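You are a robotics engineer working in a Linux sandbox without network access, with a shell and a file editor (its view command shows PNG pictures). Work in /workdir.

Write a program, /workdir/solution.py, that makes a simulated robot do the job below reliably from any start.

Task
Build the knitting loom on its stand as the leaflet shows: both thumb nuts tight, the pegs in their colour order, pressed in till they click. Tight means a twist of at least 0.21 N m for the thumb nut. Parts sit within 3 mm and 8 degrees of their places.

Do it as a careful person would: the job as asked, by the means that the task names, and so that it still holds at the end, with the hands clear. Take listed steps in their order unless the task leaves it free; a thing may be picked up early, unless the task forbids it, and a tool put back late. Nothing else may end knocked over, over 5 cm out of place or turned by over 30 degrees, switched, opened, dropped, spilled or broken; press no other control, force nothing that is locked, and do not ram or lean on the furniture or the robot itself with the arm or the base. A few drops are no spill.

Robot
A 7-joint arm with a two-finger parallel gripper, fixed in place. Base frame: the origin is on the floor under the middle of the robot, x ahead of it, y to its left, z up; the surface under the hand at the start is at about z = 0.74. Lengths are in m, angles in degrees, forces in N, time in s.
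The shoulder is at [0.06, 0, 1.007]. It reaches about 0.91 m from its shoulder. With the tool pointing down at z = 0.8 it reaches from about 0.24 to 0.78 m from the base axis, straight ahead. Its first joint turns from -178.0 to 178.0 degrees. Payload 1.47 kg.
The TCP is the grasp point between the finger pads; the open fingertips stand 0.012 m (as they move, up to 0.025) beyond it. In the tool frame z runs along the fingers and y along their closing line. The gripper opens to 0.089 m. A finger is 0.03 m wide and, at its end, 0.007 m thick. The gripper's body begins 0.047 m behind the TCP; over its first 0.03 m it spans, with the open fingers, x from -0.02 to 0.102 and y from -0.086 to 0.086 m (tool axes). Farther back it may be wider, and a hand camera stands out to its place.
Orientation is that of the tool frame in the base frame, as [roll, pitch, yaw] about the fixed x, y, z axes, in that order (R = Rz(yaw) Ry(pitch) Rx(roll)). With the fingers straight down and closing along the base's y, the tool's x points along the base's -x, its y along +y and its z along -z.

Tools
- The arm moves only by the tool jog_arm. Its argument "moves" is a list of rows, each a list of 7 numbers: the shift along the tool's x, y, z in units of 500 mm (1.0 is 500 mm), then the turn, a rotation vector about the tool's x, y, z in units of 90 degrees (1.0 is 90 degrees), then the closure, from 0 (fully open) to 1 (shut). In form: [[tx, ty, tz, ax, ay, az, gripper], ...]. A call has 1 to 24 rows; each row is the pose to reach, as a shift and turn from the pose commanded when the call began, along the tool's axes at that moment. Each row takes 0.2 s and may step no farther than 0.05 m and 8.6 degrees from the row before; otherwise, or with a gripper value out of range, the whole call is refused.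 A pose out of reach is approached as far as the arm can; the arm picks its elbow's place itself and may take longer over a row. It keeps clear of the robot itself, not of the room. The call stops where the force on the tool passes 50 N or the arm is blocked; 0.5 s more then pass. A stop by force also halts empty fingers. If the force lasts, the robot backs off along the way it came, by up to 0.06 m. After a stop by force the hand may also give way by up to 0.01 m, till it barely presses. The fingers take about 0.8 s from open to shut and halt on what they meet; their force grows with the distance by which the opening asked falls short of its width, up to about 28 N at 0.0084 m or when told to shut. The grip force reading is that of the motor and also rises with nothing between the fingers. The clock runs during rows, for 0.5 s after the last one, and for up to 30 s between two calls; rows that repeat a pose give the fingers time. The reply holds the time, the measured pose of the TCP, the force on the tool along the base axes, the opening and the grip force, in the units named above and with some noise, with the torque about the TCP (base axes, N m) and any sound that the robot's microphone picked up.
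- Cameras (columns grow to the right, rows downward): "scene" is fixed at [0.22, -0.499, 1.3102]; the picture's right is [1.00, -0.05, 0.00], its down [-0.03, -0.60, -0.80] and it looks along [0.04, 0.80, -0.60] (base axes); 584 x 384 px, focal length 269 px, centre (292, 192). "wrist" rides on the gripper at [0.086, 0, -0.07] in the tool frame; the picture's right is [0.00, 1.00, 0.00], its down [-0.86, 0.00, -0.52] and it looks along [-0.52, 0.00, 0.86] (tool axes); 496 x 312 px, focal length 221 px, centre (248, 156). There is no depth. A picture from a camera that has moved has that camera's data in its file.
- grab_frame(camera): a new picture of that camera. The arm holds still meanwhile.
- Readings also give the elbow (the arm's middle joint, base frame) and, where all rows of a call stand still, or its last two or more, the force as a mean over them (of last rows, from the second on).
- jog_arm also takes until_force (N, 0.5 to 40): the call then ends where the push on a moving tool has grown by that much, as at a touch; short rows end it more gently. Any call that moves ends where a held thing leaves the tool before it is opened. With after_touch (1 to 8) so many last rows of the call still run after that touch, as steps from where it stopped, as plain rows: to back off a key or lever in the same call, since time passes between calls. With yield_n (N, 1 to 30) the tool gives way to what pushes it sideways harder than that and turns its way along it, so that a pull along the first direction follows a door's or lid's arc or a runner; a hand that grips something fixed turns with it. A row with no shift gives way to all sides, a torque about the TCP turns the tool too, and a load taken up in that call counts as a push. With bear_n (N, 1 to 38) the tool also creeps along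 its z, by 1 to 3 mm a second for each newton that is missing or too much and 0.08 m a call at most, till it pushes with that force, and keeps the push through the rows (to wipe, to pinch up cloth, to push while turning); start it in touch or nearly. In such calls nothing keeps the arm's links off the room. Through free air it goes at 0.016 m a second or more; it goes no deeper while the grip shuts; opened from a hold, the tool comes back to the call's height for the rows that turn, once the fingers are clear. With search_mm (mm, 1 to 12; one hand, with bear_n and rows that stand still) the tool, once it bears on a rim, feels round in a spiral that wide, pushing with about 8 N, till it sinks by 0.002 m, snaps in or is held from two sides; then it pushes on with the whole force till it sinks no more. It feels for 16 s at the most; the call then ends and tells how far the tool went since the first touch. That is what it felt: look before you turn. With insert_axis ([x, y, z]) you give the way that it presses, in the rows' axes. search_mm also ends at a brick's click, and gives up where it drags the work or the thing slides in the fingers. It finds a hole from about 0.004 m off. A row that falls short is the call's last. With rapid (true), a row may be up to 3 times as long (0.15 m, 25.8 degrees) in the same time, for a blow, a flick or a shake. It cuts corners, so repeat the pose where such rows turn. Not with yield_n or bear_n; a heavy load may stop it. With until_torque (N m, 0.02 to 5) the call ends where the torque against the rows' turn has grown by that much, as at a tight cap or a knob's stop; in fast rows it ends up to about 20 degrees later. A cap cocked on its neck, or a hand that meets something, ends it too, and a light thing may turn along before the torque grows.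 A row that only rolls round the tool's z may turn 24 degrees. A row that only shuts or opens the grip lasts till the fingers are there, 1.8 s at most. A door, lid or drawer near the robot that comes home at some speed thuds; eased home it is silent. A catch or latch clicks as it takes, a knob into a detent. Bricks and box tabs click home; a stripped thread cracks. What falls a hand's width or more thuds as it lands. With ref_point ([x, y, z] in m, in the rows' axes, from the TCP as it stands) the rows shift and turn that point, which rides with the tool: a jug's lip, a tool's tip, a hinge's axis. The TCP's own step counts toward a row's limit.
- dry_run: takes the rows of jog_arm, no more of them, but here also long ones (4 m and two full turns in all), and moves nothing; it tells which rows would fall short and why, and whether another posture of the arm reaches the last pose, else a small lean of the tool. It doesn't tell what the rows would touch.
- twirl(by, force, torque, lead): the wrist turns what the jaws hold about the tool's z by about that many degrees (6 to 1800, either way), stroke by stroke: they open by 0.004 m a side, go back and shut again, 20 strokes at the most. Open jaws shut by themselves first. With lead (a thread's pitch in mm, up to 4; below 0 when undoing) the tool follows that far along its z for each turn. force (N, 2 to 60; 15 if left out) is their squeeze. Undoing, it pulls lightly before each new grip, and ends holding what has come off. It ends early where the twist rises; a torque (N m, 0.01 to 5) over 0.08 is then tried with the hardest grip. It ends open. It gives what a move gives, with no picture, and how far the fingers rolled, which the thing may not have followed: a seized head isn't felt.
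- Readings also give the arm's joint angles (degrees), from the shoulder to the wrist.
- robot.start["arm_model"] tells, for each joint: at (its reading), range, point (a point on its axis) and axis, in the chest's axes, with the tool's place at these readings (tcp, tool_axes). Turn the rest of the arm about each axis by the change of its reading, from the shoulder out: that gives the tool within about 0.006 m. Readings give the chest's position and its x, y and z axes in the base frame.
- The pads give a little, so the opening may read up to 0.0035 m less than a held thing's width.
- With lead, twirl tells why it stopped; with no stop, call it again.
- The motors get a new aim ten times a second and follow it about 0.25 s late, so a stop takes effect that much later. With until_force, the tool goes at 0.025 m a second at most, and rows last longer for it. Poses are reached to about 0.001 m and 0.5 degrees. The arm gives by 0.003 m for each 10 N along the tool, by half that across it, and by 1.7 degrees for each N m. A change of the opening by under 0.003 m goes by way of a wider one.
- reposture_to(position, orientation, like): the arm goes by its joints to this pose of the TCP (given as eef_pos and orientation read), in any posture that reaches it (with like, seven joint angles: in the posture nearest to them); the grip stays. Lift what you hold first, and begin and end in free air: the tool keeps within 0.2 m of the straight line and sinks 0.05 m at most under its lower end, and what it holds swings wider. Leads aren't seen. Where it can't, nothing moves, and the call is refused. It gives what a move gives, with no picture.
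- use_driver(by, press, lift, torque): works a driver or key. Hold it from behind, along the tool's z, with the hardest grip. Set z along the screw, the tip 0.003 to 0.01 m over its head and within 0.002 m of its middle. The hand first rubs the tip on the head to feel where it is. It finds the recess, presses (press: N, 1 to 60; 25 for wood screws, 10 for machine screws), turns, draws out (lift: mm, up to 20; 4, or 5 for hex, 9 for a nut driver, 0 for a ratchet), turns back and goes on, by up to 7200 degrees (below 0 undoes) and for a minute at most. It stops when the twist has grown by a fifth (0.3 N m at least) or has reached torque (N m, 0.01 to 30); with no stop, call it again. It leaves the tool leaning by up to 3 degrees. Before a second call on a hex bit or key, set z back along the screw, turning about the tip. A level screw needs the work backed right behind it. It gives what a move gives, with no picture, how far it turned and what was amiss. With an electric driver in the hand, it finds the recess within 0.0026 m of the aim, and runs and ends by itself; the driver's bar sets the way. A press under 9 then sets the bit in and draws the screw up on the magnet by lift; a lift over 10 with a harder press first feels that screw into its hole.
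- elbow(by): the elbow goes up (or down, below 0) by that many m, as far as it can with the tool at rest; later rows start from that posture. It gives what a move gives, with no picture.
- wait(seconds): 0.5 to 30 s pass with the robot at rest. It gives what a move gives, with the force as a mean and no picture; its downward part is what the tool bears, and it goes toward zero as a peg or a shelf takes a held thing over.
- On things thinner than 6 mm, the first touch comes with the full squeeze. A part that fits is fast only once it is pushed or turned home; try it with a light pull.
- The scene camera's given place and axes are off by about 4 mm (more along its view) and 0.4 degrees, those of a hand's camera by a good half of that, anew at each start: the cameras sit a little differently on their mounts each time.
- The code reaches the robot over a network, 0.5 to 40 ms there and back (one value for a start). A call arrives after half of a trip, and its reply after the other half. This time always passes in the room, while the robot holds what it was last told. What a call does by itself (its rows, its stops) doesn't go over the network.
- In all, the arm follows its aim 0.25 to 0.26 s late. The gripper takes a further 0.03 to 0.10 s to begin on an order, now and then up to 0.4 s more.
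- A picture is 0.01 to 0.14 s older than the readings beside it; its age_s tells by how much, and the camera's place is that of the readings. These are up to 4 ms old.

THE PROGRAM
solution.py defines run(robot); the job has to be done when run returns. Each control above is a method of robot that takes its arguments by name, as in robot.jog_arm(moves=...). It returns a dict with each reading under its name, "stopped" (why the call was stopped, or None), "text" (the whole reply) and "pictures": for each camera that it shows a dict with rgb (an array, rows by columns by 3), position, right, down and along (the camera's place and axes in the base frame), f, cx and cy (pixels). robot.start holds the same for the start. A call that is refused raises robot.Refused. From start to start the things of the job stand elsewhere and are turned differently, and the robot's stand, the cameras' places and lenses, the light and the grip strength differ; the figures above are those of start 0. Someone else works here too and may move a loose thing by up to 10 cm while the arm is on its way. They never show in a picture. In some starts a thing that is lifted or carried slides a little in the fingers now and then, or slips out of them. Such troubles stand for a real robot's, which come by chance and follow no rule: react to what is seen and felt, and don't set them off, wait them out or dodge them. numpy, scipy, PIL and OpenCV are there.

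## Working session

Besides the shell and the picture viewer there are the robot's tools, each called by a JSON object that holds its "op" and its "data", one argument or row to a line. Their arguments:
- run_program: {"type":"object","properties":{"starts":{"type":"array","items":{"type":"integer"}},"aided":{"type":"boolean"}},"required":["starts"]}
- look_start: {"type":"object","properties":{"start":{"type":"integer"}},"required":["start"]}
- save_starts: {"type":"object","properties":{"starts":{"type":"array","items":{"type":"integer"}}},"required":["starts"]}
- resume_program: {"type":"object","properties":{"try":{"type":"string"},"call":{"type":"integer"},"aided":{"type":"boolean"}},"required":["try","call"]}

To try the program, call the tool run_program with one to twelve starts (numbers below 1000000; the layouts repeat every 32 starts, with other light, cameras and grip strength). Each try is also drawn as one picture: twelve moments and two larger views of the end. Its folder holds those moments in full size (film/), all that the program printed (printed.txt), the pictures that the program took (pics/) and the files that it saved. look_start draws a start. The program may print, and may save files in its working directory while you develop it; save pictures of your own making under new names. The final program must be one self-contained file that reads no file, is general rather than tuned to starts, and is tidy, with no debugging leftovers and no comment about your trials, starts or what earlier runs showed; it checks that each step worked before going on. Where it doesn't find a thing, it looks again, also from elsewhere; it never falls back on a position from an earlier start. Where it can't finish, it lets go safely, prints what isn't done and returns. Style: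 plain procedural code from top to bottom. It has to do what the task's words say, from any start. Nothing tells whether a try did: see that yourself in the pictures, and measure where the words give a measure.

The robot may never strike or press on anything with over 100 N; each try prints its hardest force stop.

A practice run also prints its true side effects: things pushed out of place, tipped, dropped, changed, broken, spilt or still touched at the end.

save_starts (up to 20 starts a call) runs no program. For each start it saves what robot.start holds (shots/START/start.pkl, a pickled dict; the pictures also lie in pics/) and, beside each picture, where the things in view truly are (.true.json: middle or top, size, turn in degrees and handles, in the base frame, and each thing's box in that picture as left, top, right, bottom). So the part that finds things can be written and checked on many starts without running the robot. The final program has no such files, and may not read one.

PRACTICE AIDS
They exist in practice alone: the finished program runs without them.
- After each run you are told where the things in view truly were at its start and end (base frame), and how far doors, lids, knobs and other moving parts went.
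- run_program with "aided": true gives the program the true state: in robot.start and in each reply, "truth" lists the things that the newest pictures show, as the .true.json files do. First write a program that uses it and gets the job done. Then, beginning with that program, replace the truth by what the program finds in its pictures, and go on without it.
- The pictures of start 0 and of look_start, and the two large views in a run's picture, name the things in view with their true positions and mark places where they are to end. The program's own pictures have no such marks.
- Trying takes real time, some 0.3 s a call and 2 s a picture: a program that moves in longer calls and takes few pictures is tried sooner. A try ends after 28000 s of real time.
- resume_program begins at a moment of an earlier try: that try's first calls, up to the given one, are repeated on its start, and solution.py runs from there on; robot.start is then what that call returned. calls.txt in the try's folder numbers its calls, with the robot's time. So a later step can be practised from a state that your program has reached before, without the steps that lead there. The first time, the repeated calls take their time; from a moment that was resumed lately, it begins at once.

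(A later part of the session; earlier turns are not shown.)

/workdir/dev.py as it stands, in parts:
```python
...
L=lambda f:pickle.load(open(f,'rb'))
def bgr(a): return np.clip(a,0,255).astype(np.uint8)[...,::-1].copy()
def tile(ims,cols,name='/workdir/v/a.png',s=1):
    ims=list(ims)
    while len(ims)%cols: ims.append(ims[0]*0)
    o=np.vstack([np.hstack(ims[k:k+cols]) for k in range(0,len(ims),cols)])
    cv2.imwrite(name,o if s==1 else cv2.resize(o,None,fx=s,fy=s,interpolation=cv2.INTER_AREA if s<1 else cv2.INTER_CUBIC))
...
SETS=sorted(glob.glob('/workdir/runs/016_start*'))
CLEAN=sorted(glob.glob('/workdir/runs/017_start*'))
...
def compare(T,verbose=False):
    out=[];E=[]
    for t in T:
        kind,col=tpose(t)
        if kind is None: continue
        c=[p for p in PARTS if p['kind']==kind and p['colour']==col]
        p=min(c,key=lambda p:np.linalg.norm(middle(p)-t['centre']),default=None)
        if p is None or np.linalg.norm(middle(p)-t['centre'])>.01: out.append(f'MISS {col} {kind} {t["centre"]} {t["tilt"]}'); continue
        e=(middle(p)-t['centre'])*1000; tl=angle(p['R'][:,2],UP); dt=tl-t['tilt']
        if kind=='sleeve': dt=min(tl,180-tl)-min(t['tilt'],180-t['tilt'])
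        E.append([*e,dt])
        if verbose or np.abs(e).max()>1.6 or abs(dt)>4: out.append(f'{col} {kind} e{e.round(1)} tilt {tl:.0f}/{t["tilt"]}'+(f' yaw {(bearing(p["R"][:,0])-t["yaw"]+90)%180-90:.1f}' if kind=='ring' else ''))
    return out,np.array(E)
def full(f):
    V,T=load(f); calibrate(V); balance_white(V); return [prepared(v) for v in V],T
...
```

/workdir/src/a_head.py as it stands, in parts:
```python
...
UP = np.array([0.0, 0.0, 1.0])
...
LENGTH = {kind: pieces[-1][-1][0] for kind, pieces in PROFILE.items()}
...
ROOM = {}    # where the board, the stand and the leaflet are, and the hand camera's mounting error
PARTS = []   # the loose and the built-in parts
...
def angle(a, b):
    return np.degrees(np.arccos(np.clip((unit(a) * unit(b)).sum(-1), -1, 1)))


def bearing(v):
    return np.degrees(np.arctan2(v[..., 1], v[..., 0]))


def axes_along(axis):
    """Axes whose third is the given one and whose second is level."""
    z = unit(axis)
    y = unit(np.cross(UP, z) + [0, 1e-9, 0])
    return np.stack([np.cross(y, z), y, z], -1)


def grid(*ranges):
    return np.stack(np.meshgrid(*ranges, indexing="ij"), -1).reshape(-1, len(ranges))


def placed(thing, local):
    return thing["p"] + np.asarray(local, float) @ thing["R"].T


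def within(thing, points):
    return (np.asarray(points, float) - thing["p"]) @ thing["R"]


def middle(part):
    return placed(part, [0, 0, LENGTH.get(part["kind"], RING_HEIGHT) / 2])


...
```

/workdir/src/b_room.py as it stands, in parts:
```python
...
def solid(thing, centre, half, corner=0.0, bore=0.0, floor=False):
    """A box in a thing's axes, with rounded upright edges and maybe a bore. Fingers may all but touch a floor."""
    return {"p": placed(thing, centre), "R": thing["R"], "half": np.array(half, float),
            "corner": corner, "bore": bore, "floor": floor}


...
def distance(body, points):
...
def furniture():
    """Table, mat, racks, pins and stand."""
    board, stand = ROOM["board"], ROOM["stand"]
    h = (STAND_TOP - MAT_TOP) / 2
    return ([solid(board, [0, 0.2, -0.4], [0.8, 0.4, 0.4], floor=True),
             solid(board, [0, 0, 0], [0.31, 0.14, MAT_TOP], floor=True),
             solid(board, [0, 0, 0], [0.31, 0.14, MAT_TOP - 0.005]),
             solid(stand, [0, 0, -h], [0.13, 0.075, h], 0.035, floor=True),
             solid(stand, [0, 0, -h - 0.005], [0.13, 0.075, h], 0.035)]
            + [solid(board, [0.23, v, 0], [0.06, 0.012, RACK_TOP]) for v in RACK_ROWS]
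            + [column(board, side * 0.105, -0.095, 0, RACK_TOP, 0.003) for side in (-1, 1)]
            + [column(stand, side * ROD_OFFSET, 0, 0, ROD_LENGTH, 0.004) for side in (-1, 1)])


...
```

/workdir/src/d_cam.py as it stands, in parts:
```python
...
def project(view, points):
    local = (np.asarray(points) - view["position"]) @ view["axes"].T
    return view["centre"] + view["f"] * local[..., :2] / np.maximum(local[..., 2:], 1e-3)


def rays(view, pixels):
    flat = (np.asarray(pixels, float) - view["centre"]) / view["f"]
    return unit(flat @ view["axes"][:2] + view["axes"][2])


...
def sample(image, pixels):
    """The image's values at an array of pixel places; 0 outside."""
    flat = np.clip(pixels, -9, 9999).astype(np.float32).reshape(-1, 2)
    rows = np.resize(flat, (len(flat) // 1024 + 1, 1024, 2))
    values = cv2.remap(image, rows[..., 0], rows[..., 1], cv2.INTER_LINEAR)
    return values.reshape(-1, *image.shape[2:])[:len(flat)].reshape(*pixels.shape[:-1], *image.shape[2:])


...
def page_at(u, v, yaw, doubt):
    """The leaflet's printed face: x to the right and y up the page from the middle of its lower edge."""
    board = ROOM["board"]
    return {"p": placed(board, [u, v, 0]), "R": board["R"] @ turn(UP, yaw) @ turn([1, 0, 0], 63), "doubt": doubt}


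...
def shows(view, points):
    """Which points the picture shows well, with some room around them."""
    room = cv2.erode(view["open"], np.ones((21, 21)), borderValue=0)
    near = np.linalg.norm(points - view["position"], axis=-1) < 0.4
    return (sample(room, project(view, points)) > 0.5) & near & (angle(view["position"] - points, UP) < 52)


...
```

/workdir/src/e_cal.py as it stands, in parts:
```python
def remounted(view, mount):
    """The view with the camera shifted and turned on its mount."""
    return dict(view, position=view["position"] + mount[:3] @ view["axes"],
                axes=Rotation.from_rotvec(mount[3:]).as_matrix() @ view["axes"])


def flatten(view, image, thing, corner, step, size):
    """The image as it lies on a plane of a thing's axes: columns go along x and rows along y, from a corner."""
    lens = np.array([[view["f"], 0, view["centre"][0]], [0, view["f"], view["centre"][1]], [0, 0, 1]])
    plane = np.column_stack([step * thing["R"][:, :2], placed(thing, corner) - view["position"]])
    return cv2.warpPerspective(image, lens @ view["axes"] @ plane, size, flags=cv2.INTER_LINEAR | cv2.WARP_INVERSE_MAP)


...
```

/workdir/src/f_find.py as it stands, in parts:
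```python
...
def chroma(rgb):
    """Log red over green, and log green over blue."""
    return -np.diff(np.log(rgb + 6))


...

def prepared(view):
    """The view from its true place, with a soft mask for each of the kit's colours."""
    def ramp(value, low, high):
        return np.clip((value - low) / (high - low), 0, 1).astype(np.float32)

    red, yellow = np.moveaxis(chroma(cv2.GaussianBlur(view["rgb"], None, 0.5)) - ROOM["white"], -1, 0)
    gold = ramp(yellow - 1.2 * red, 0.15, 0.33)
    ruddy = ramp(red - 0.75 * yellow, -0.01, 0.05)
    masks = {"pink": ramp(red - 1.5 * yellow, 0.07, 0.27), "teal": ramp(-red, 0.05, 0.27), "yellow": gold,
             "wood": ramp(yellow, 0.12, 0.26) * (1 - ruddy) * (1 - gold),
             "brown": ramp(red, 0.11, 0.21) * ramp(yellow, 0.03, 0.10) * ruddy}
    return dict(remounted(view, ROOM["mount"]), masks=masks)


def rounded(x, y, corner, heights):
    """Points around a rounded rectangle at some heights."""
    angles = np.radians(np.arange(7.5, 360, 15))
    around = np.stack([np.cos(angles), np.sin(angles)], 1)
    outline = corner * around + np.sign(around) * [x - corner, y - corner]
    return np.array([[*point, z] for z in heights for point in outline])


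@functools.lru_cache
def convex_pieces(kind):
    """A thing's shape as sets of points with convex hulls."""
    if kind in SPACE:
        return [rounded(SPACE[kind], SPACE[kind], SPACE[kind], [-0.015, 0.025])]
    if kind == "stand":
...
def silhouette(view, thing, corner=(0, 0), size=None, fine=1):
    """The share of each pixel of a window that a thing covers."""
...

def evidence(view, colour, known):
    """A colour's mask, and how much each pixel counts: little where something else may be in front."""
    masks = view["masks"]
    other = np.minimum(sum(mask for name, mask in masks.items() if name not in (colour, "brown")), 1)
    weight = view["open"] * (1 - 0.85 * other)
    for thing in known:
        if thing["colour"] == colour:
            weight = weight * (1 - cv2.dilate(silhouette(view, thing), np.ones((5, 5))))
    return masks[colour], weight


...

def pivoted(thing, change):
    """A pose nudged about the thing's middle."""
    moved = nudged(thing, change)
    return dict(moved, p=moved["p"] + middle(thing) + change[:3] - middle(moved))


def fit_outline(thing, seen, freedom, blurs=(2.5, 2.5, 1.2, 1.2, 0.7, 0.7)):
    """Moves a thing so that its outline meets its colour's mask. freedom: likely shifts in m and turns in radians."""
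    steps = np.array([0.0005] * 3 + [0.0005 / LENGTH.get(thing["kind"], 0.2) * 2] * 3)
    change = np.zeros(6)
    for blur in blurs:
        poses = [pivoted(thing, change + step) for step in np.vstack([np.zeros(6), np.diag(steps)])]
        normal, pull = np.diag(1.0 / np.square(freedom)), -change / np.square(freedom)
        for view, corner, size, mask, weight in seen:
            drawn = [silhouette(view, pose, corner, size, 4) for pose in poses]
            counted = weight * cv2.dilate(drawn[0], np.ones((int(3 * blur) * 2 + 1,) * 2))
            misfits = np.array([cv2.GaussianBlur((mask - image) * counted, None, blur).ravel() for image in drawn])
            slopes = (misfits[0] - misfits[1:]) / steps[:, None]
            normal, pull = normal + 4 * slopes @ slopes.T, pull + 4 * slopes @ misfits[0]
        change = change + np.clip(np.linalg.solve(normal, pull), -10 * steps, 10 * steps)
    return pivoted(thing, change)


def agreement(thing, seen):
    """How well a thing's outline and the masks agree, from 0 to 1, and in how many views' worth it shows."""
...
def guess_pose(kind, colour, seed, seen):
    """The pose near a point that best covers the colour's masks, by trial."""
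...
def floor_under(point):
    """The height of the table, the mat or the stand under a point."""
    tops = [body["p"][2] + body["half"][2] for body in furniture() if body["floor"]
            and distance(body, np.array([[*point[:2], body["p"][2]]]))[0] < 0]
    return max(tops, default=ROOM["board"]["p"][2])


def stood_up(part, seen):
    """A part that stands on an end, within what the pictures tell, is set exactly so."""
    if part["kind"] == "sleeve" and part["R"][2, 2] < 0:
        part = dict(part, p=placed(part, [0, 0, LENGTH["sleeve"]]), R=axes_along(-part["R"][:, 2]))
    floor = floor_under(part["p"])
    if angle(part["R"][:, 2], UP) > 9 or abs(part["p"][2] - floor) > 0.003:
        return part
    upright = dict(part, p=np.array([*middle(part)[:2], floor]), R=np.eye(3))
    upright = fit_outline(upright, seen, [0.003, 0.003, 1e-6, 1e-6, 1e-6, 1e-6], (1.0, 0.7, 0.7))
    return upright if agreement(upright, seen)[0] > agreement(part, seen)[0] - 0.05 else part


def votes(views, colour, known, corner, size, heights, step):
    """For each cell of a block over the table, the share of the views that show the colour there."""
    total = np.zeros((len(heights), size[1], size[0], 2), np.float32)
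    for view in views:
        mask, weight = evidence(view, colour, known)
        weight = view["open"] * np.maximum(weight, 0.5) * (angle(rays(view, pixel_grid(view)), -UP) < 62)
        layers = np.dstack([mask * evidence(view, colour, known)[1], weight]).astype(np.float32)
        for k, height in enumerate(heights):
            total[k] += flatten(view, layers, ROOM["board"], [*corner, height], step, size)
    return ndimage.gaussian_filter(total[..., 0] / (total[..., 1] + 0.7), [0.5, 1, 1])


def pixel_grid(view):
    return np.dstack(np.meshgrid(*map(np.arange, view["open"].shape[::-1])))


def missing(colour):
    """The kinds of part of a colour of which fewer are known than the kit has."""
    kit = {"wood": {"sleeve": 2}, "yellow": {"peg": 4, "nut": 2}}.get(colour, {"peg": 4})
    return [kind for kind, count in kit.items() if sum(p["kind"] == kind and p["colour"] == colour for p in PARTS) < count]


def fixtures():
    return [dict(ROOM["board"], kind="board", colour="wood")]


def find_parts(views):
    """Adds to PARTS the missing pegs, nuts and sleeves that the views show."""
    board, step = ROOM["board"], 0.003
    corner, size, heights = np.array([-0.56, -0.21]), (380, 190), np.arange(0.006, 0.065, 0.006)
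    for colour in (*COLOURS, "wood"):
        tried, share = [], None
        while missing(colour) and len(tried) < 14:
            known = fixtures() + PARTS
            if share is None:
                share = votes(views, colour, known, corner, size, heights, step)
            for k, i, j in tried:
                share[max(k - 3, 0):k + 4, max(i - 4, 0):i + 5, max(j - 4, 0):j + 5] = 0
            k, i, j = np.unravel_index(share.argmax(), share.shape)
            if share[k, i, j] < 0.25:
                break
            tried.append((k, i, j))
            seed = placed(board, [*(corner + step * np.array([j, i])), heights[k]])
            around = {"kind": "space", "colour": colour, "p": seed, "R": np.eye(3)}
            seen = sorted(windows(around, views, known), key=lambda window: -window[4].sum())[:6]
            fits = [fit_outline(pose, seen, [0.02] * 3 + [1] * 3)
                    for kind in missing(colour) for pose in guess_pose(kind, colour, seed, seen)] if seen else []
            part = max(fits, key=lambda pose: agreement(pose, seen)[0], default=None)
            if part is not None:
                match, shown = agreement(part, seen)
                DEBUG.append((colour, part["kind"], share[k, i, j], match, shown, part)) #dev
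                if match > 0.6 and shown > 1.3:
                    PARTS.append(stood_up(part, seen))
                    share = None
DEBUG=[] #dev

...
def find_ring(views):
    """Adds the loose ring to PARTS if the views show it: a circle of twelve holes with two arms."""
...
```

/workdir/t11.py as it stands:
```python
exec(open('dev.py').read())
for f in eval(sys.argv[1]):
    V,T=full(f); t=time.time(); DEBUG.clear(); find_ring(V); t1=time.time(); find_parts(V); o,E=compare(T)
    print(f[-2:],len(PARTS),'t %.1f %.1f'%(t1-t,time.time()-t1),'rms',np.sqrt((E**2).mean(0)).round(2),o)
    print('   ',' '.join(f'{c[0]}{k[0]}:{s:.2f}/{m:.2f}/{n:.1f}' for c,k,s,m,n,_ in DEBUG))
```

```bash
cd /workdir && python3 - <<'E'
s=open('/workdir/src/f_find.py').read()
s=s.replace("ramp(yellow - 1.2 * red, 0.15, 0.33)","ramp(yellow - 1.2 * np.abs(red), 0.15, 0.33)")
s=s.replace('''        weight = view["open"] * np.maximum(weight, 0.5) * (angle(rays(view, pixel_grid(view)), -UP) < 62)
        layers = np.dstack([mask * evidence(view, colour, known)[1], weight]).astype(np.float32)
''','''        layers = np.dstack([mask * weight, view["open"] * np.maximum(weight, 0.5)]) * view["steep"][..., None]
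''')
s=s.replace('''def pixel_grid(view):
    return np.dstack(np.meshgrid(*map(np.arange, view["open"].shape[::-1])))


''','')
s=s.replace('''    return dict(remounted(view, ROOM["mount"]), masks=masks)''','''    pixels = np.dstack(np.meshgrid(*map(np.arange, red.shape[::-1])))
    return dict(remounted(view, ROOM["mount"]), masks=masks, steep=rays(view, pixels)[..., 2] < -0.47)''')
s=s.replace('''def fit_outline(thing, seen, freedom, blurs=(2.5, 2.5, 1.2, 1.2, 0.7, 0.7)):
    """Moves a thing so that its outline meets its colour's mask. freedom: likely shifts in m and turns in radians."""''','''def gap_below(part, bodies):
    """How far a part hangs over what would carry it."""
    points = placed(part, np.vstack(convex_pieces(part["kind"])))
    return min(distance(body, points).min() for body in bodies)


def fit_outline(thing, seen, freedom, blurs=(2.5, 2.5, 1.2, 1.2, 0.7, 0.7), floors=()):
    """Moves a thing so that its outline meets its colour's mask, and so that it touches the floors.

    freedom holds the likely shifts (m) and turns (radians) along the base axes."""''')
s=s.replace('''        change = change + np.clip(''','''        if floors:
            gaps = np.array([gap_below(pose, floors) for pose in poses]) / 0.00015
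            slopes = (gaps[0] - gaps[1:]) / steps
            normal, pull = normal + np.outer(slopes, slopes), pull + slopes * gaps[0]
        change = change + np.clip(''')
s=s.replace('''            fits = [fit_outline(pose, seen, [0.02] * 3 + [1] * 3)
''','''            floors = [body for body in furniture() if distance(body, seed[None])[0] < 0.06]
            fits = [fit_outline(pose, seen, [0.02] * 3 + [1] * 3, floors=floors)
''')
open('/workdir/src/f_find.py','w').write(s)
s=open('/workdir/src/b_room.py').read()
s=s.replace("solid(board, [0, 0, 0], [0.31","solid(board, [0.002, 0, 0], [0.31")
open('/workdir/src/b_room.py','w').write(s)
E
sed -i "s/'rms',np.sqrt((E\*\*2).mean(0)).round(2)/'mean',E.mean(0).round(1),'sd',E.std(0).round(2)/" t11.py
python3 - <<'E'
s=open('/workdir/dev.py').read()
s=s.replace("if verbose or np.abs(e).max()>1.6 or","if verbose or np.abs(e).max()>2.6 or")
open('/workdir/dev.py','w').write(s)
E
python3 t11.py CLEAN
```

```text
45 17 t 0.7 21.6 mean [-1.1  0.6  1.  10.7] sd [ 0.48  0.55  1.51 40.14] ['yellow nut e[-1.   1.6  1.9] tilt 64/52', 'yellow nut e[-2.   1.7  6.6] tilt 166/0']
    pp:0.89/0.88/5.8 pp:0.83/0.89/5.9 pp:0.76/0.86/3.5 pp:0.74/0.84/2.7 tp:0.85/0.91/5.3 tp:0.84/0.93/5.6 tp:0.84/0.93/3.7 tp:0.78/0.92/2.9 yn:0.87/0.90/5.0 yn:0.82/0.89/2.6 yp:0.78/0.79/4.6 yp:0.75/0.80/4.1 yp:0.75/0.82/3.4 yp:0.67/0.56/2.3 yp:0.42/0.16/2.7 yp:0.39/0.19/2.4 yp:0.37/0.01/3.2 yp:0.36/0.14/3.0 yp:0.35/0.65/2.2 ws:0.87/0.91/5.0 ws:0.85/0.90/4.0
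57 17 t 0.7 22.2 mean [ 0.2  1.5  0.1 -0.2] sd [0.3  0.26 0.36 0.71] []
    pp:0.82/0.87/6.0 pp:0.79/0.87/3.0 pp:0.77/0.89/3.4 pp:0.73/0.91/2.3 tp:0.86/0.88/5.2 tp:0.82/0.93/4.4 tp:0.73/0.78/5.3 tp:0.68/0.77/2.1 yp:0.90/0.89/5.5 yp:0.87/0.95/5.6 yn:0.87/0.92/4.1 yp:0.80/0.82/5.0 yn:0.79/0.89/2.9 yp:0.73/0.81/2.5 ws:0.90/0.93/4.8 ws:0.85/0.92/3.7
58 16 t 0.5 18.9 mean [-0.2 -1.5  0.7  0.1] sd [0.37 0.4  0.24 1.72] ['yellow nut e[-0.3 -0.8  1. ] tilt 19/13', 'MISS yellow peg [0.482, 0.503, 0.763] 0']
    pp:0.85/0.91/5.9 pp:0.81/0.90/5.4 pp:0.77/0.82/5.6 pp:0.72/0.81/2.1 tp:0.90/0.93/5.8 tp:0.82/0.95/4.6 tp:0.78/0.77/4.3 tp:0.74/0.54/1.9 tp:0.73/0.88/5.0 yp:0.88/0.93/5.6 yn:0.87/0.92/4.7 yn:0.85/0.90/4.5 yp:0.83/0.93/4.0 yp:0.78/0.77/4.8 yp:0.73/0.58/3.5 yp:0.37/0.11/2.1 yp:0.35/0.18/2.6 yp:0.34/0.11/3.7 yp:0.34/0.12/3.6 yp:0.33/0.04/3.9 yp:0.32/0.19/2.9 yp:0.31/0.05/3.6 yp:0.29/0.58/3.2 ws:0.84/0.91/3.1 ws:0.83/0.91/3.3
59 17 t 0.5 15.0 mean [-1.3 -0.1  0.5  0.2] sd [0.31 0.4  0.34 0.84] []
    pp:0.89/0.84/5.7 pp:0.88/0.93/5.2 pp:0.85/0.87/5.0 pp:0.78/0.88/2.8 tp:0.89/0.92/5.7 tp:0.83/0.93/5.0 tp:0.82/0.92/3.9 tp:0.79/0.83/4.7 yn:0.90/0.97/5.9 yp:0.87/0.96/5.4 yp:0.83/0.96/4.6 yp:0.80/0.93/3.3 yn:0.80/0.90/2.9 yp:0.65/0.66/1.8 ws:0.88/0.92/3.9 ws:0.85/0.88/3.0
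61 17 t 0.6 16.2 mean [ 0.9 -1.   0.7  8.6] sd [ 0.4   0.34  1.27 35.93] ['yellow nut e[ 2.1 -1.4  5.6] tilt 152/0']
    pp:0.88/0.89/5.1 pp:0.87/0.91/5.6 pp:0.87/0.90/5.4 pp:0.86/0.93/5.9 tp:0.85/0.92/5.0 tp:0.85/0.85/5.9 tp:0.84/0.88/5.9 tp:0.82/0.93/5.0 yp:0.89/0.94/4.8 yn:0.87/0.94/5.0 yn:0.81/0.95/2.8 yp:0.78/0.87/3.5 yp:0.74/0.76/2.6 yp:0.74/0.93/2.7 ws:0.87/0.88/4.3 ws:0.84/0.90/3.0
```

```bash
cd /workdir && cat >> dev.py <<'E'
def crops(V,P,things,colour,n=4,half=.03,px=200):
    vs=[v for v in V if shows(v,np.array([P]))[0]]; vs.sort(key=lambda v:np.linalg.norm(v['position']-P)); out=[]
    for v in vs[:n]:
        k=px/(2*half*v['f']/((P-v['position'])@v['axes'][2])); c=project(v,P)
        M=np.array([[k,0,px/2-k*c[0]],[0,k,px/2-k*c[1]]]); w=lambda x:cv2.warpAffine(x,M,(px,px),flags=cv2.INTER_CUBIC)
        im=bgr(w(v['rgb'])); m=bgr(np.dstack([w(v['masks'][colour])*255]*3)); v2=dict(v,f=v['f']*k,centre=M@[*v['centre'],1])
        for t in things:
            s=(silhouette(v2,t,(0,0),(px,px))>.5).astype(np.uint8)
            cv2.drawContours(m,cv2.findContours(s,cv2.RETR_LIST,cv2.CHAIN_APPROX_NONE)[0],-1,(0,0,255),1)
        out+=[im,m]
    return out+[np.zeros((px,px,3),np.uint8)]*(2*n-len(out))
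def cached(f):
    import os; g=f+'/found.pkl'; V,T=full(f)
    if os.path.exists(g): PARTS[:]=L(g)
    else: find_ring(V); find_parts(V); pickle.dump(PARTS,open(g,'wb'))
    return V,T
E
cat > t12.py <<'E'
exec(open('dev.py').read())
ims=[]
for k,Ps in ((0,[[.399,.231,.751],[.726,.091,.756]]),(2,[[.482,.503,.763]]),(1,[[.44,.228,.753]]),(4,[[.576,-.163,.752]])):
    V,T=cached(CLEAN[k])
    for P in Ps: ims+=crops(V,np.array(P),PARTS,'yellow',px=180)
tile(ims,8)
E
python3 t12.py
```

```text
(no output)
```

View /workdir/v/a.png

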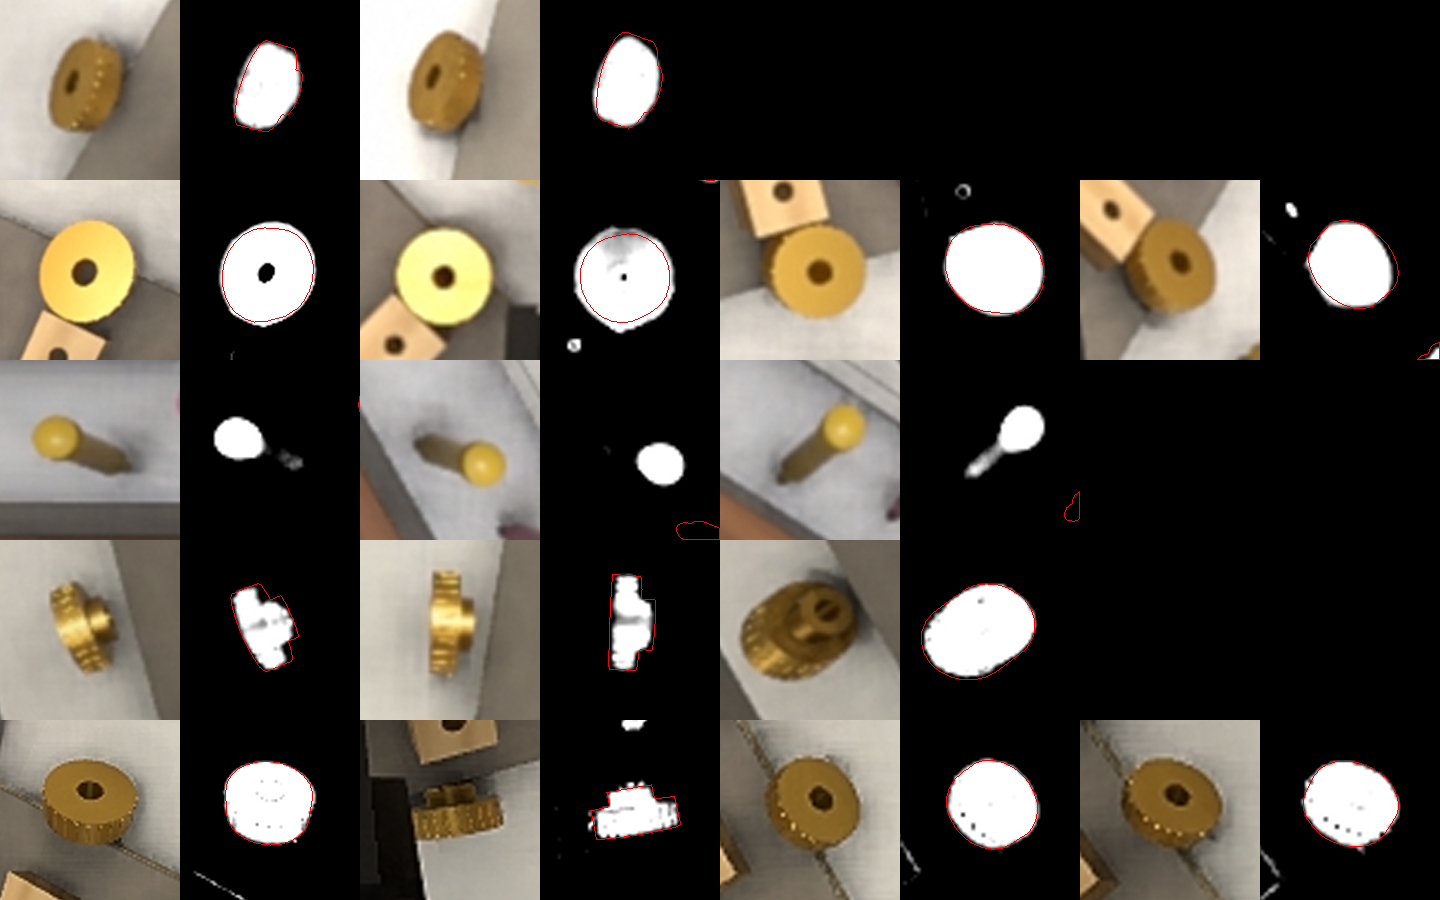

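```bash
cd /workdir && cat > t12.py <<'E'
exec(open('dev.py').read())
P=np.full((560,1200,3),255,np.uint8)
col={'yellow':(0,200,255),'nut':(0,0,0),'wood':(0,0,255),'ring':(255,0,0),'board':(255,200,0),'stand':(0,60,120)}
for f in CLEAN:
    V,T=cached(f)
    if f==CLEAN[2]:
        PARTS.append({'kind':'peg','colour':'yellow','p':np.array([.4818,.5015,.74]),'R':np.eye(3)})
        for v in V:
            pts=placed(PARTS[-1],grid([0],[0],[.015,.025,.045]))
            if shows(v,pts).all(): x=sample(v['rgb'],project(v,pts)); print(x.round().tolist(),(chroma(x)-ROOM['white']).round(2).tolist())
    for v in V:
        for p in PARTS+fixtures():
            n='nut' if p['kind']=='nut' else p['kind'] if p['kind'] in('ring','board') else p['colour']
            if n not in col: continue
            s=cv2.erode(silhouette(v,p),np.ones((5,5)))*v['open']
            for o in PARTS:
                if o is not p: s=s*(1-cv2.dilate(silhouette(v,o),np.ones((5,5))))
            x=cv2.GaussianBlur(v['rgb'],None,.5)[s>.9]; x=x[np.random.default_rng(0).permutation(len(x))[:25]]
            for c,r in zip(chroma(x)-ROOM['white'],x):
                k=0 if r[0]<110 else 1 if r[0]<235 else 2
                cv2.circle(P,(int(100+400*k+c[0]*500),int(520-c[1]*500)),1,col[n],-1)
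for k in range(24): cv2.line(P,(50*k,0),(50*k,559),(220,220,220) if k%8!=2 else (0,0,0))
for k in range(11): cv2.line(P,(0,520-50*k),(1199,520-50*k),(220,220,220) if k else (0,0,0))
cv2.imwrite('v/a.png',P)
E
python3 t12.py
```

```text
[[95.0, 79.0, 51.0], [100.0, 82.0, 53.0], [212.0, 178.0, 88.0]] [[0.1599999964237213, 0.38999998569488525], [0.18000000715255737, 0.38999998569488525], [0.1599999964237213, 0.6700000166893005]]
[[92.0, 78.0, 55.0], [108.0, 91.0, 65.0], [231.0, 196.0, 99.0]] [[0.15000000596046448, 0.30000001192092896], [0.15000000596046448, 0.30000001192092896], [0.15000000596046448, 0.6399999856948853]]
[[95.0, 77.0, 43.0], [101.0, 83.0, 49.0], [227.0, 192.0, 91.0]] [[0.18000000715255737, 0.5199999809265137], [0.18000000715255737, 0.46000000834465027], [0.15000000596046448, 0.699999988079071]]
```

View /workdir/v/a.png

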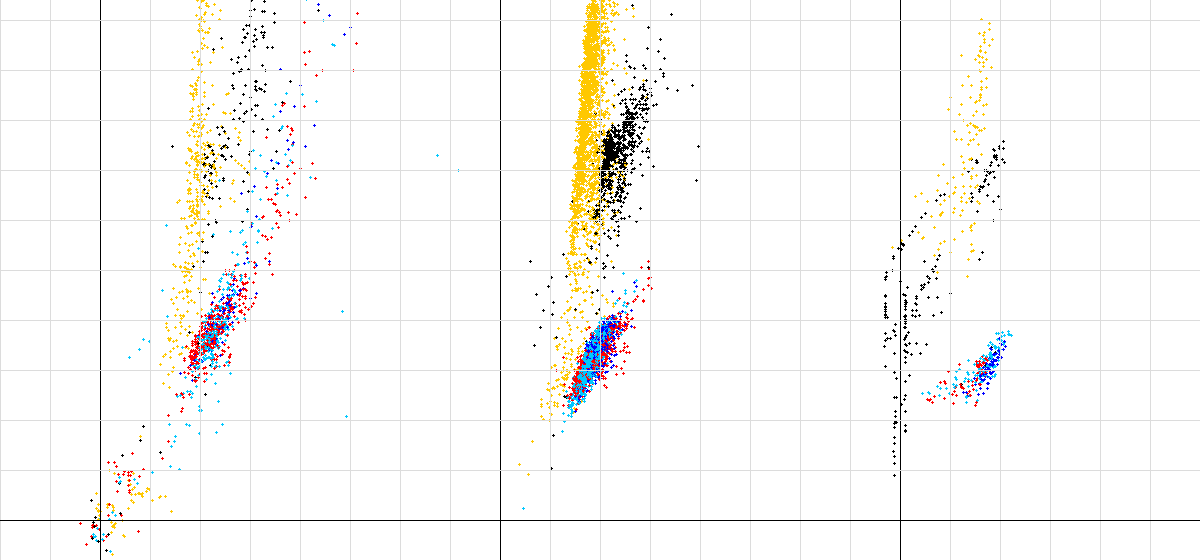

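```bash
cd /workdir && python3 - <<'E'
import re
s=open('/workdir/src/f_find.py').read()
a=s.index('def prepared'); b=s.index('def rounded')
s=s[:a]+'''def ramp(value, low, high):
    return np.clip((value - low) / (high - low), 0, 1).astype(np.float32)


def prepared(view):
    """The view from its true place, with a soft mask for each of the kit's colours."""
    rgb = cv2.GaussianBlur(view["rgb"], None, 0.5) * np.exp([-ROOM["white"][0], 0, ROOM["white"][1]]).astype(np.float32)
    red, yellow = np.moveaxis(chroma(rgb), -1, 0)
    gold = ramp(yellow - 1.2 * np.abs(red), 0.17, 0.31)
    ruddy = ramp(red - 0.75 * yellow, -0.01, 0.05)
    cores = {"pink": ramp(red - 1.5 * yellow, 0.09, 0.25), "teal": ramp(-red, 0.07, 0.22), "yellow": gold,
             "wood": ramp(yellow, 0.14, 0.24) * (1 - ruddy) * (1 - gold),
             "brown": ramp(red, 0.12, 0.20) * ramp(yellow, 0.03, 0.10) * ruddy}
    r, g, b = np.moveaxis(rgb, -1, 0)
    masks = {}
    for name, strength in (("pink", r - g), ("teal", g - r), ("yellow", r - b), ("wood", r - b), ("brown", r - g)):
        # An edge lies where the colour has half its strength, whatever the brightness behind it.
        edge = ramp(strength / np.maximum(cv2.dilate(strength, np.ones((5, 5))), 4), 0.25, 0.7)
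        others = np.minimum(sum(core for other, core in cores.items() if other != name), 1)
        masks[name] = np.minimum(edge, np.maximum(cores[name], cv2.dilate(cores[name], np.ones((3, 3))) * (1 - others)))
    pixels = np.dstack(np.meshgrid(*map(np.arange, red.shape[::-1])))
    return dict(remounted(view, ROOM["mount"]), masks=masks, steep=rays(view, pixels)[..., 2] < -0.47)


'''+s[b:]
a=s.index('def evidence'); b=s.index('def pivoted')
s=s[:a]+'''def evidence(view, colour, known, corner=(0, 0), size=None):
    """A colour's mask in a window, and how much each pixel counts: little where something else may be in front."""
    size = size or view["open"].shape[::-1]
    window = np.s_[corner[1]:corner[1] + size[1], corner[0]:corner[0] + size[0]]
    masks = {name: mask[window] for name, mask in view["masks"].items()}
    other = np.minimum(sum(mask for name, mask in masks.items() if name not in (colour, "brown")), 1)
    mask, weight = masks[colour], view["open"][window] * (1 - 0.8 * other)
    if colour == "yellow":  # In the shade, yellow takes on the colour of wood.
        mask = np.minimum(mask + masks["wood"], 1)
    for thing in known:
        if thing["colour"] == colour or (colour, thing["colour"]) == ("yellow", "wood"):
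            cover = cv2.dilate(silhouette(view, thing, corner, size), np.ones((5, 5)))
            weight = weight * (1 - cover * (1 if thing["colour"] == colour else masks["wood"]))
    return mask, weight


def windows(thing, views, known, most=6):
    """For the views that show a thing best: the view, a window around it, and the evidence in there."""
    found = []
    for view in views:
        pixels = project(view, placed(thing, np.vstack(convex_pieces(thing["kind"]))))
        low = np.maximum(pixels.min(0) - 12, 0).astype(int).tolist()
        size = tuple((np.minimum(pixels.max(0) + 13, view["open"].shape[::-1]).astype(int) - low).tolist())
        if min(size) > 20 and np.linalg.norm(view["position"] - thing["p"]) < 0.45:
            worth = sample(view["open"], project(view, middle(thing) + 0.6 * (placed(thing, convex_pieces(thing["kind"])[0]) - middle(thing)))).mean()
            found.append((worth / np.linalg.norm(view["position"] - thing["p"]), view, low, size))
    found.sort(key=lambda entry: -entry[0])
    return [(view, low, size, *evidence(view, thing["colour"], known, low, size)) for _, view, low, size in found[:most]]


'''+s[b:]
a=s.index('def stood_up'); b=s.index('def missing')
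s=s[:a]+'''def settled(part, seen):
    """A part that stands on an end, for all the pictures tell, is set exactly so. Gives the part and its merit."""
    if part["kind"] == "sleeve" and part["R"][2, 2] < 0:
        part = dict(part, p=placed(part, [0, 0, LENGTH["sleeve"]]), R=axes_along(-part["R"][:, 2]))
    options = [(part, agreement(part, seen)[0])]
    if abs(part["R"][2, 2]) > 0.75:
        upright = dict(part, p=np.array([*middle(part)[:2], floor_under(middle(part))]), R=np.eye(3))
        upright = fit_outline(upright, seen, [0.005, 0.005] + [1e-6] * 4, (2.0, 1.0, 0.7, 0.7))
        options.append((upright, agreement(upright, seen)[0] + 0.03))
    return max(options, key=lambda option: option[1])


def likely_points(views, layers):
    """The points over the table where most of the views show a colour."""
    board, step = ROOM["board"], 0.003
    corner, size, heights = [-0.54, -0.21], (370, 190), np.arange(0.006, 0.09, 0.007)
    total = np.zeros((len(heights), size[1], size[0], 2), np.float32)
    for view, layer in zip(views, layers):
        for k, height in enumerate(heights):
            total[k] += flatten(view, layer, board, [*corner, height], step, size)
    k, i, j = np.nonzero(total[..., 0] > 0.3 * (total[..., 1] + 0.7))
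    points = placed(board, np.stack([corner[0] + step * j, corner[1] + step * i, heights[k]], 1))
    return points[within(ROOM["page"], points)[:, 2] + 10 * np.maximum(np.abs(within(ROOM["page"], points)[:, 0]) - 0.21, 0) > 0.004]


def colour_layers(views, colour):
    """For each view, what speaks for a colour that no known thing explains, and what the view can tell at all."""
    layers = []
    for view in views:
        weight = evidence(view, colour, fixtures() + PARTS)[1]
        layer = np.dstack([view["masks"][colour] * weight, view["open"] * np.maximum(weight, 0.5)])
        layers.append(cv2.GaussianBlur(layer, None, 2) * view["steep"][..., None])
    return layers


'''+s[b:]
a=s.index('def find_parts'); b=s.index('DEBUG=[]')
s=s[:a]+'''def find_parts(views):
    """Adds to PARTS the missing pegs, nuts and sleeves that the views show."""
    for colour in ("pink", "teal", "wood", "yellow"):
        if not missing(colour):
            continue
        layers = colour_layers(views, colour)
        points = likely_points(views, layers)
        for _ in range(12):
            votes = sum(sample(layer, project(view, points)) for view, layer in zip(views, layers))
            share = votes[:, 0] / (votes[:, 1] + 0.7)
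            if not missing(colour) or share.max(initial=0) < 0.3:
                break
            seed = points[share.argmax()]
            points = points[(share > 0.3) & (np.linalg.norm(points - seed, axis=1) > 0.012)]
            seen = windows({"kind": "space", "colour": colour, "p": seed - 0.007 * UP, "R": np.eye(3)}, views, fixtures() + PARTS)
            floors = [body for body in furniture() if distance(body, seed[None])[0] < 0.06]
            if not seen or not floors:
                continue
            fits = [fit_outline(pose, seen, [0.02] * 3 + [1] * 3, (2.5, 2.0, 1.2), floors)
                    for kind in missing(colour) for pose in guess_pose(kind, colour, seed, seen)]
            part = max(fits, key=lambda pose: agreement(pose, seen)[0])
            part, merit = settled(fit_outline(part, seen, [0.02] * 3 + [1] * 3, (1.2, 0.7, 0.7), floors), seen)
            DEBUG.append((colour, part["kind"], share.max(), merit, agreement(part, seen)[1], part)) #dev
            if merit > 0.6 and agreement(part, seen)[1] > 1.1:
                PARTS.append(part)
                layers = colour_layers(views, colour)
'''+s[b:]
open('/workdir/src/f_find.py','w').write(s)
E
sed -i "s/    print('   ',' '.join.*/    print('   ',' '.join(f'{c[0]}{k[0]}:{s:.2f}\/{m:.2f}\/{n:.1f}' for c,k,s,m,n,_ in DEBUG if m<.78 or n<1.8))/" t11.py; rm -f runs/*/found.pkl; python3 t11.py CLEAN
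```

```text
45 17 t 0.8 13.8 mean [-1.1  0.7  0.7 -0.6] sd [0.47 0.59 0.47 0.91] []
    
57 17 t 0.6 13.0 mean [0.2 1.6 0.2 0.1] sd [0.19 0.27 0.44 1.08] ['teal peg e[0.4 1.8 0.9] tilt 91/87']
    tp:0.88/0.77/6.0 tp:0.73/0.77/2.1
58 17 t 0.6 10.9 mean [-0.2 -1.6  0.7 -0.7] sd [0.43 0.37 0.53 3.44] ['MISS wood sleeve [0.31, 0.211, 0.767] 0', 'yellow nut e[-1.4 -1.6 -0.8] tilt 0/13', 'teal peg e[ 0.2 -1.9  1.8] tilt 94/90']
    tp:0.74/0.52/1.9 ws:0.85/0.65/3.6 yp:0.79/0.76/3.6
59 17 t 0.8 11.2 mean [-1.3 -0.1  0.6  0. ] sd [0.39 0.41 0.32 0.94] []
    
61 17 t 0.6 11.8 mean [ 0.9 -0.9  0.4 -0.3] sd [0.23 0.32 0.3  0.94] ['MISS wood sleeve [0.388, -0.198, 0.767] 0']
    ws:0.85/0.63/3.6
```

```bash
cd /workdir && cat > t12.py <<'E'
exec(open('dev.py').read())
ims=[]
for k,Ps in ((2,[([.31,.211,.767],'wood'),([.426,.155,.754],'teal'),([.482,.503,.763],'yellow')]),(4,[([.388,-.198,.767],'wood')])):
    V,T=cached(CLEAN[k])
    for P,c in Ps: ims+=crops(V,np.array(P),PARTS,c,px=180,half=.04)
tile(ims,8)
E
python3 t12.py
```

```text
(no output)
```

View /workdir/v/a.png

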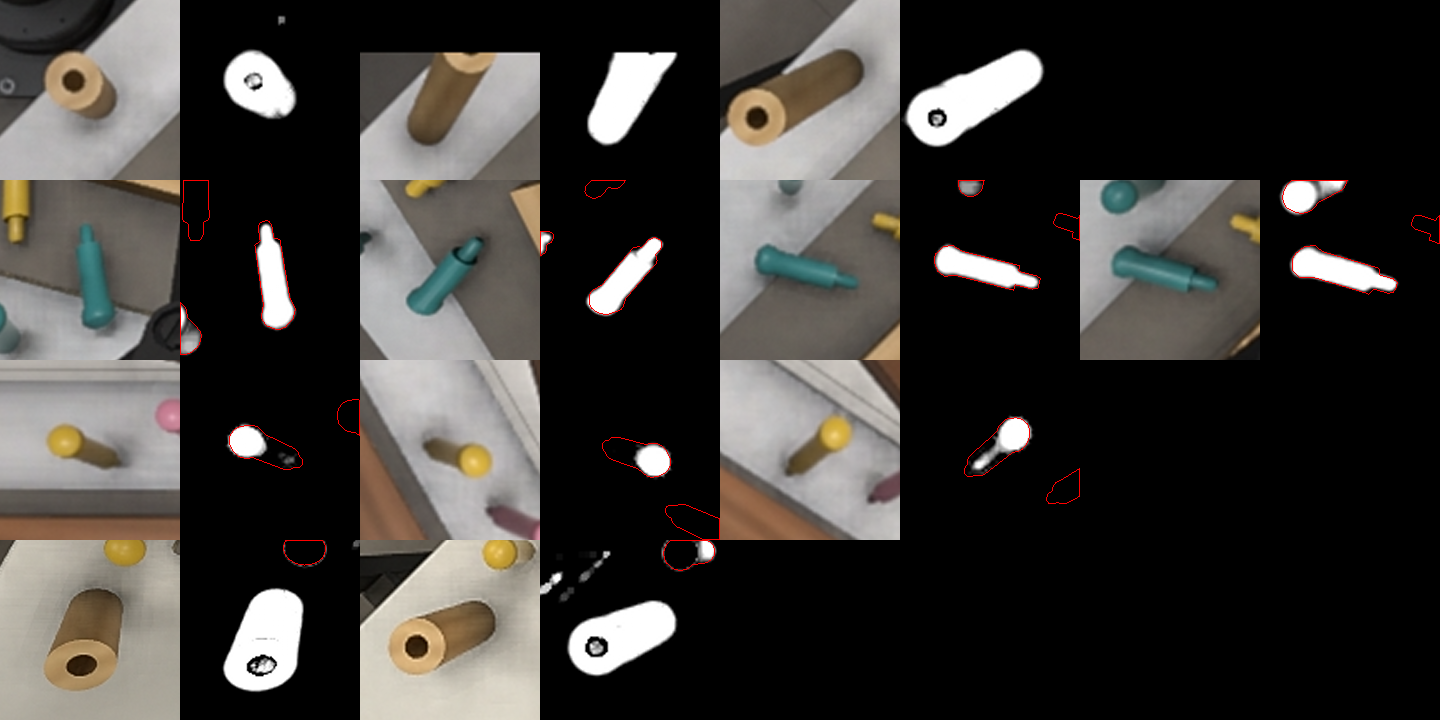

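```bash
cd /workdir && python3 - <<'E'
s=open('/workdir/src/f_find.py').read()
s=s.replace('''        points = likely_points(views, layers)
        for _ in range(12):''','''        points, doubtful = likely_points(views, layers), []
        for _ in range(14):''')
s=s.replace('''            if merit > 0.6 and agreement(part, seen)[1] > 1.1:
                PARTS.append(part)
                layers = colour_layers(views, colour)
''','''            if merit > 0.8 and agreement(part, seen)[1] > 1.4:
                PARTS.append(part)
                layers = colour_layers(views, colour)
            else:
                doubtful.append((merit, part))
        for _, part in sorted(doubtful, key=lambda entry: -entry[0]):
            merit, shown = agreement(part, windows(part, views, fixtures() + PARTS))
            if part["kind"] in missing(colour) and merit > (0.72 if colour == "wood" else 0.62) and shown > 1.1:
                PARTS.append(part)
''')
open('/workdir/src/f_find.py','w').write(s)
E
rm -f runs/*/found.pkl; python3 t11.py "CLEAN[2::2]"
cat > t13.py <<'E'
exec(open('dev.py').read())
ims=[]
for f in CLEAN[:4]+SETS[:2]:
    V,T=full(f); b=ROOM['board']; lf=[t for t in T if 'leaflet' in t['name']]
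    pg=page_at(-0.012,0.183,0,0)
    if lf:
        c=within(b,lf[0]['centre']); yaw=lf[0]['yaw']-bearing(b['R'][:,0]); print(f[-2:],c,round(yaw,1),lf[0]['size'])
        pg=page_at(c[0],c[1]-.0965,yaw,0)
    for k in (9,): 
        im=bgr(flatten(V[k],V[k]['rgb'],pg,[-.02,-.01,0],.0005,(500,260))[::-1])
        for x in range(0,500,40): cv2.line(im,(x,250),(x,260),(0,255,0))
        for y in range(0,260,40): cv2.line(im,(0,239-y),(10,239-y),(0,255,0))
        ims.append(im)
tile(ims,3)
E
python3 t13.py
```

```text
58 17 t 0.8 14.7 mean [-0.2 -1.6  0.7 -0.6] sd [0.43 0.39 0.51 3.34] ['yellow nut e[-1.4 -1.6 -0.8] tilt 0/13', 'teal peg e[ 0.2 -1.9  1.8] tilt 94/90']
    tp:0.74/0.52/1.9 tp:0.67/0.53/1.9 tp:0.62/0.51/1.8 tp:0.59/0.51/1.4 tp:0.59/0.49/1.1 ws:0.85/0.65/3.6 ws:0.85/0.61/3.7 yp:0.79/0.76/3.6 yp:0.51/0.76/3.5 yp:0.50/0.76/3.5 yp:0.36/0.14/4.9 yp:0.32/0.76/3.5 yp:0.31/0.20/5.0
61 17 t 0.6 12.7 mean [ 0.8 -0.9  0.4 -0.3] sd [0.24 0.31 0.29 0.92] []
    ws:0.85/0.63/3.6 ws:0.85/0.64/3.7 ws:0.85/0.63/3.5 ws:0.85/0.64/3.6
57 [0.0126 0.2818 0.1335] 1.0 [0.42, 0.193, 0.265]
59 [-0.0421  0.2779  0.133 ] -0.0 [0.42, 0.193, 0.265]
33 [0.1036 0.2766 0.1366] -3.0 [0.42, 0.193, 0.265]
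```

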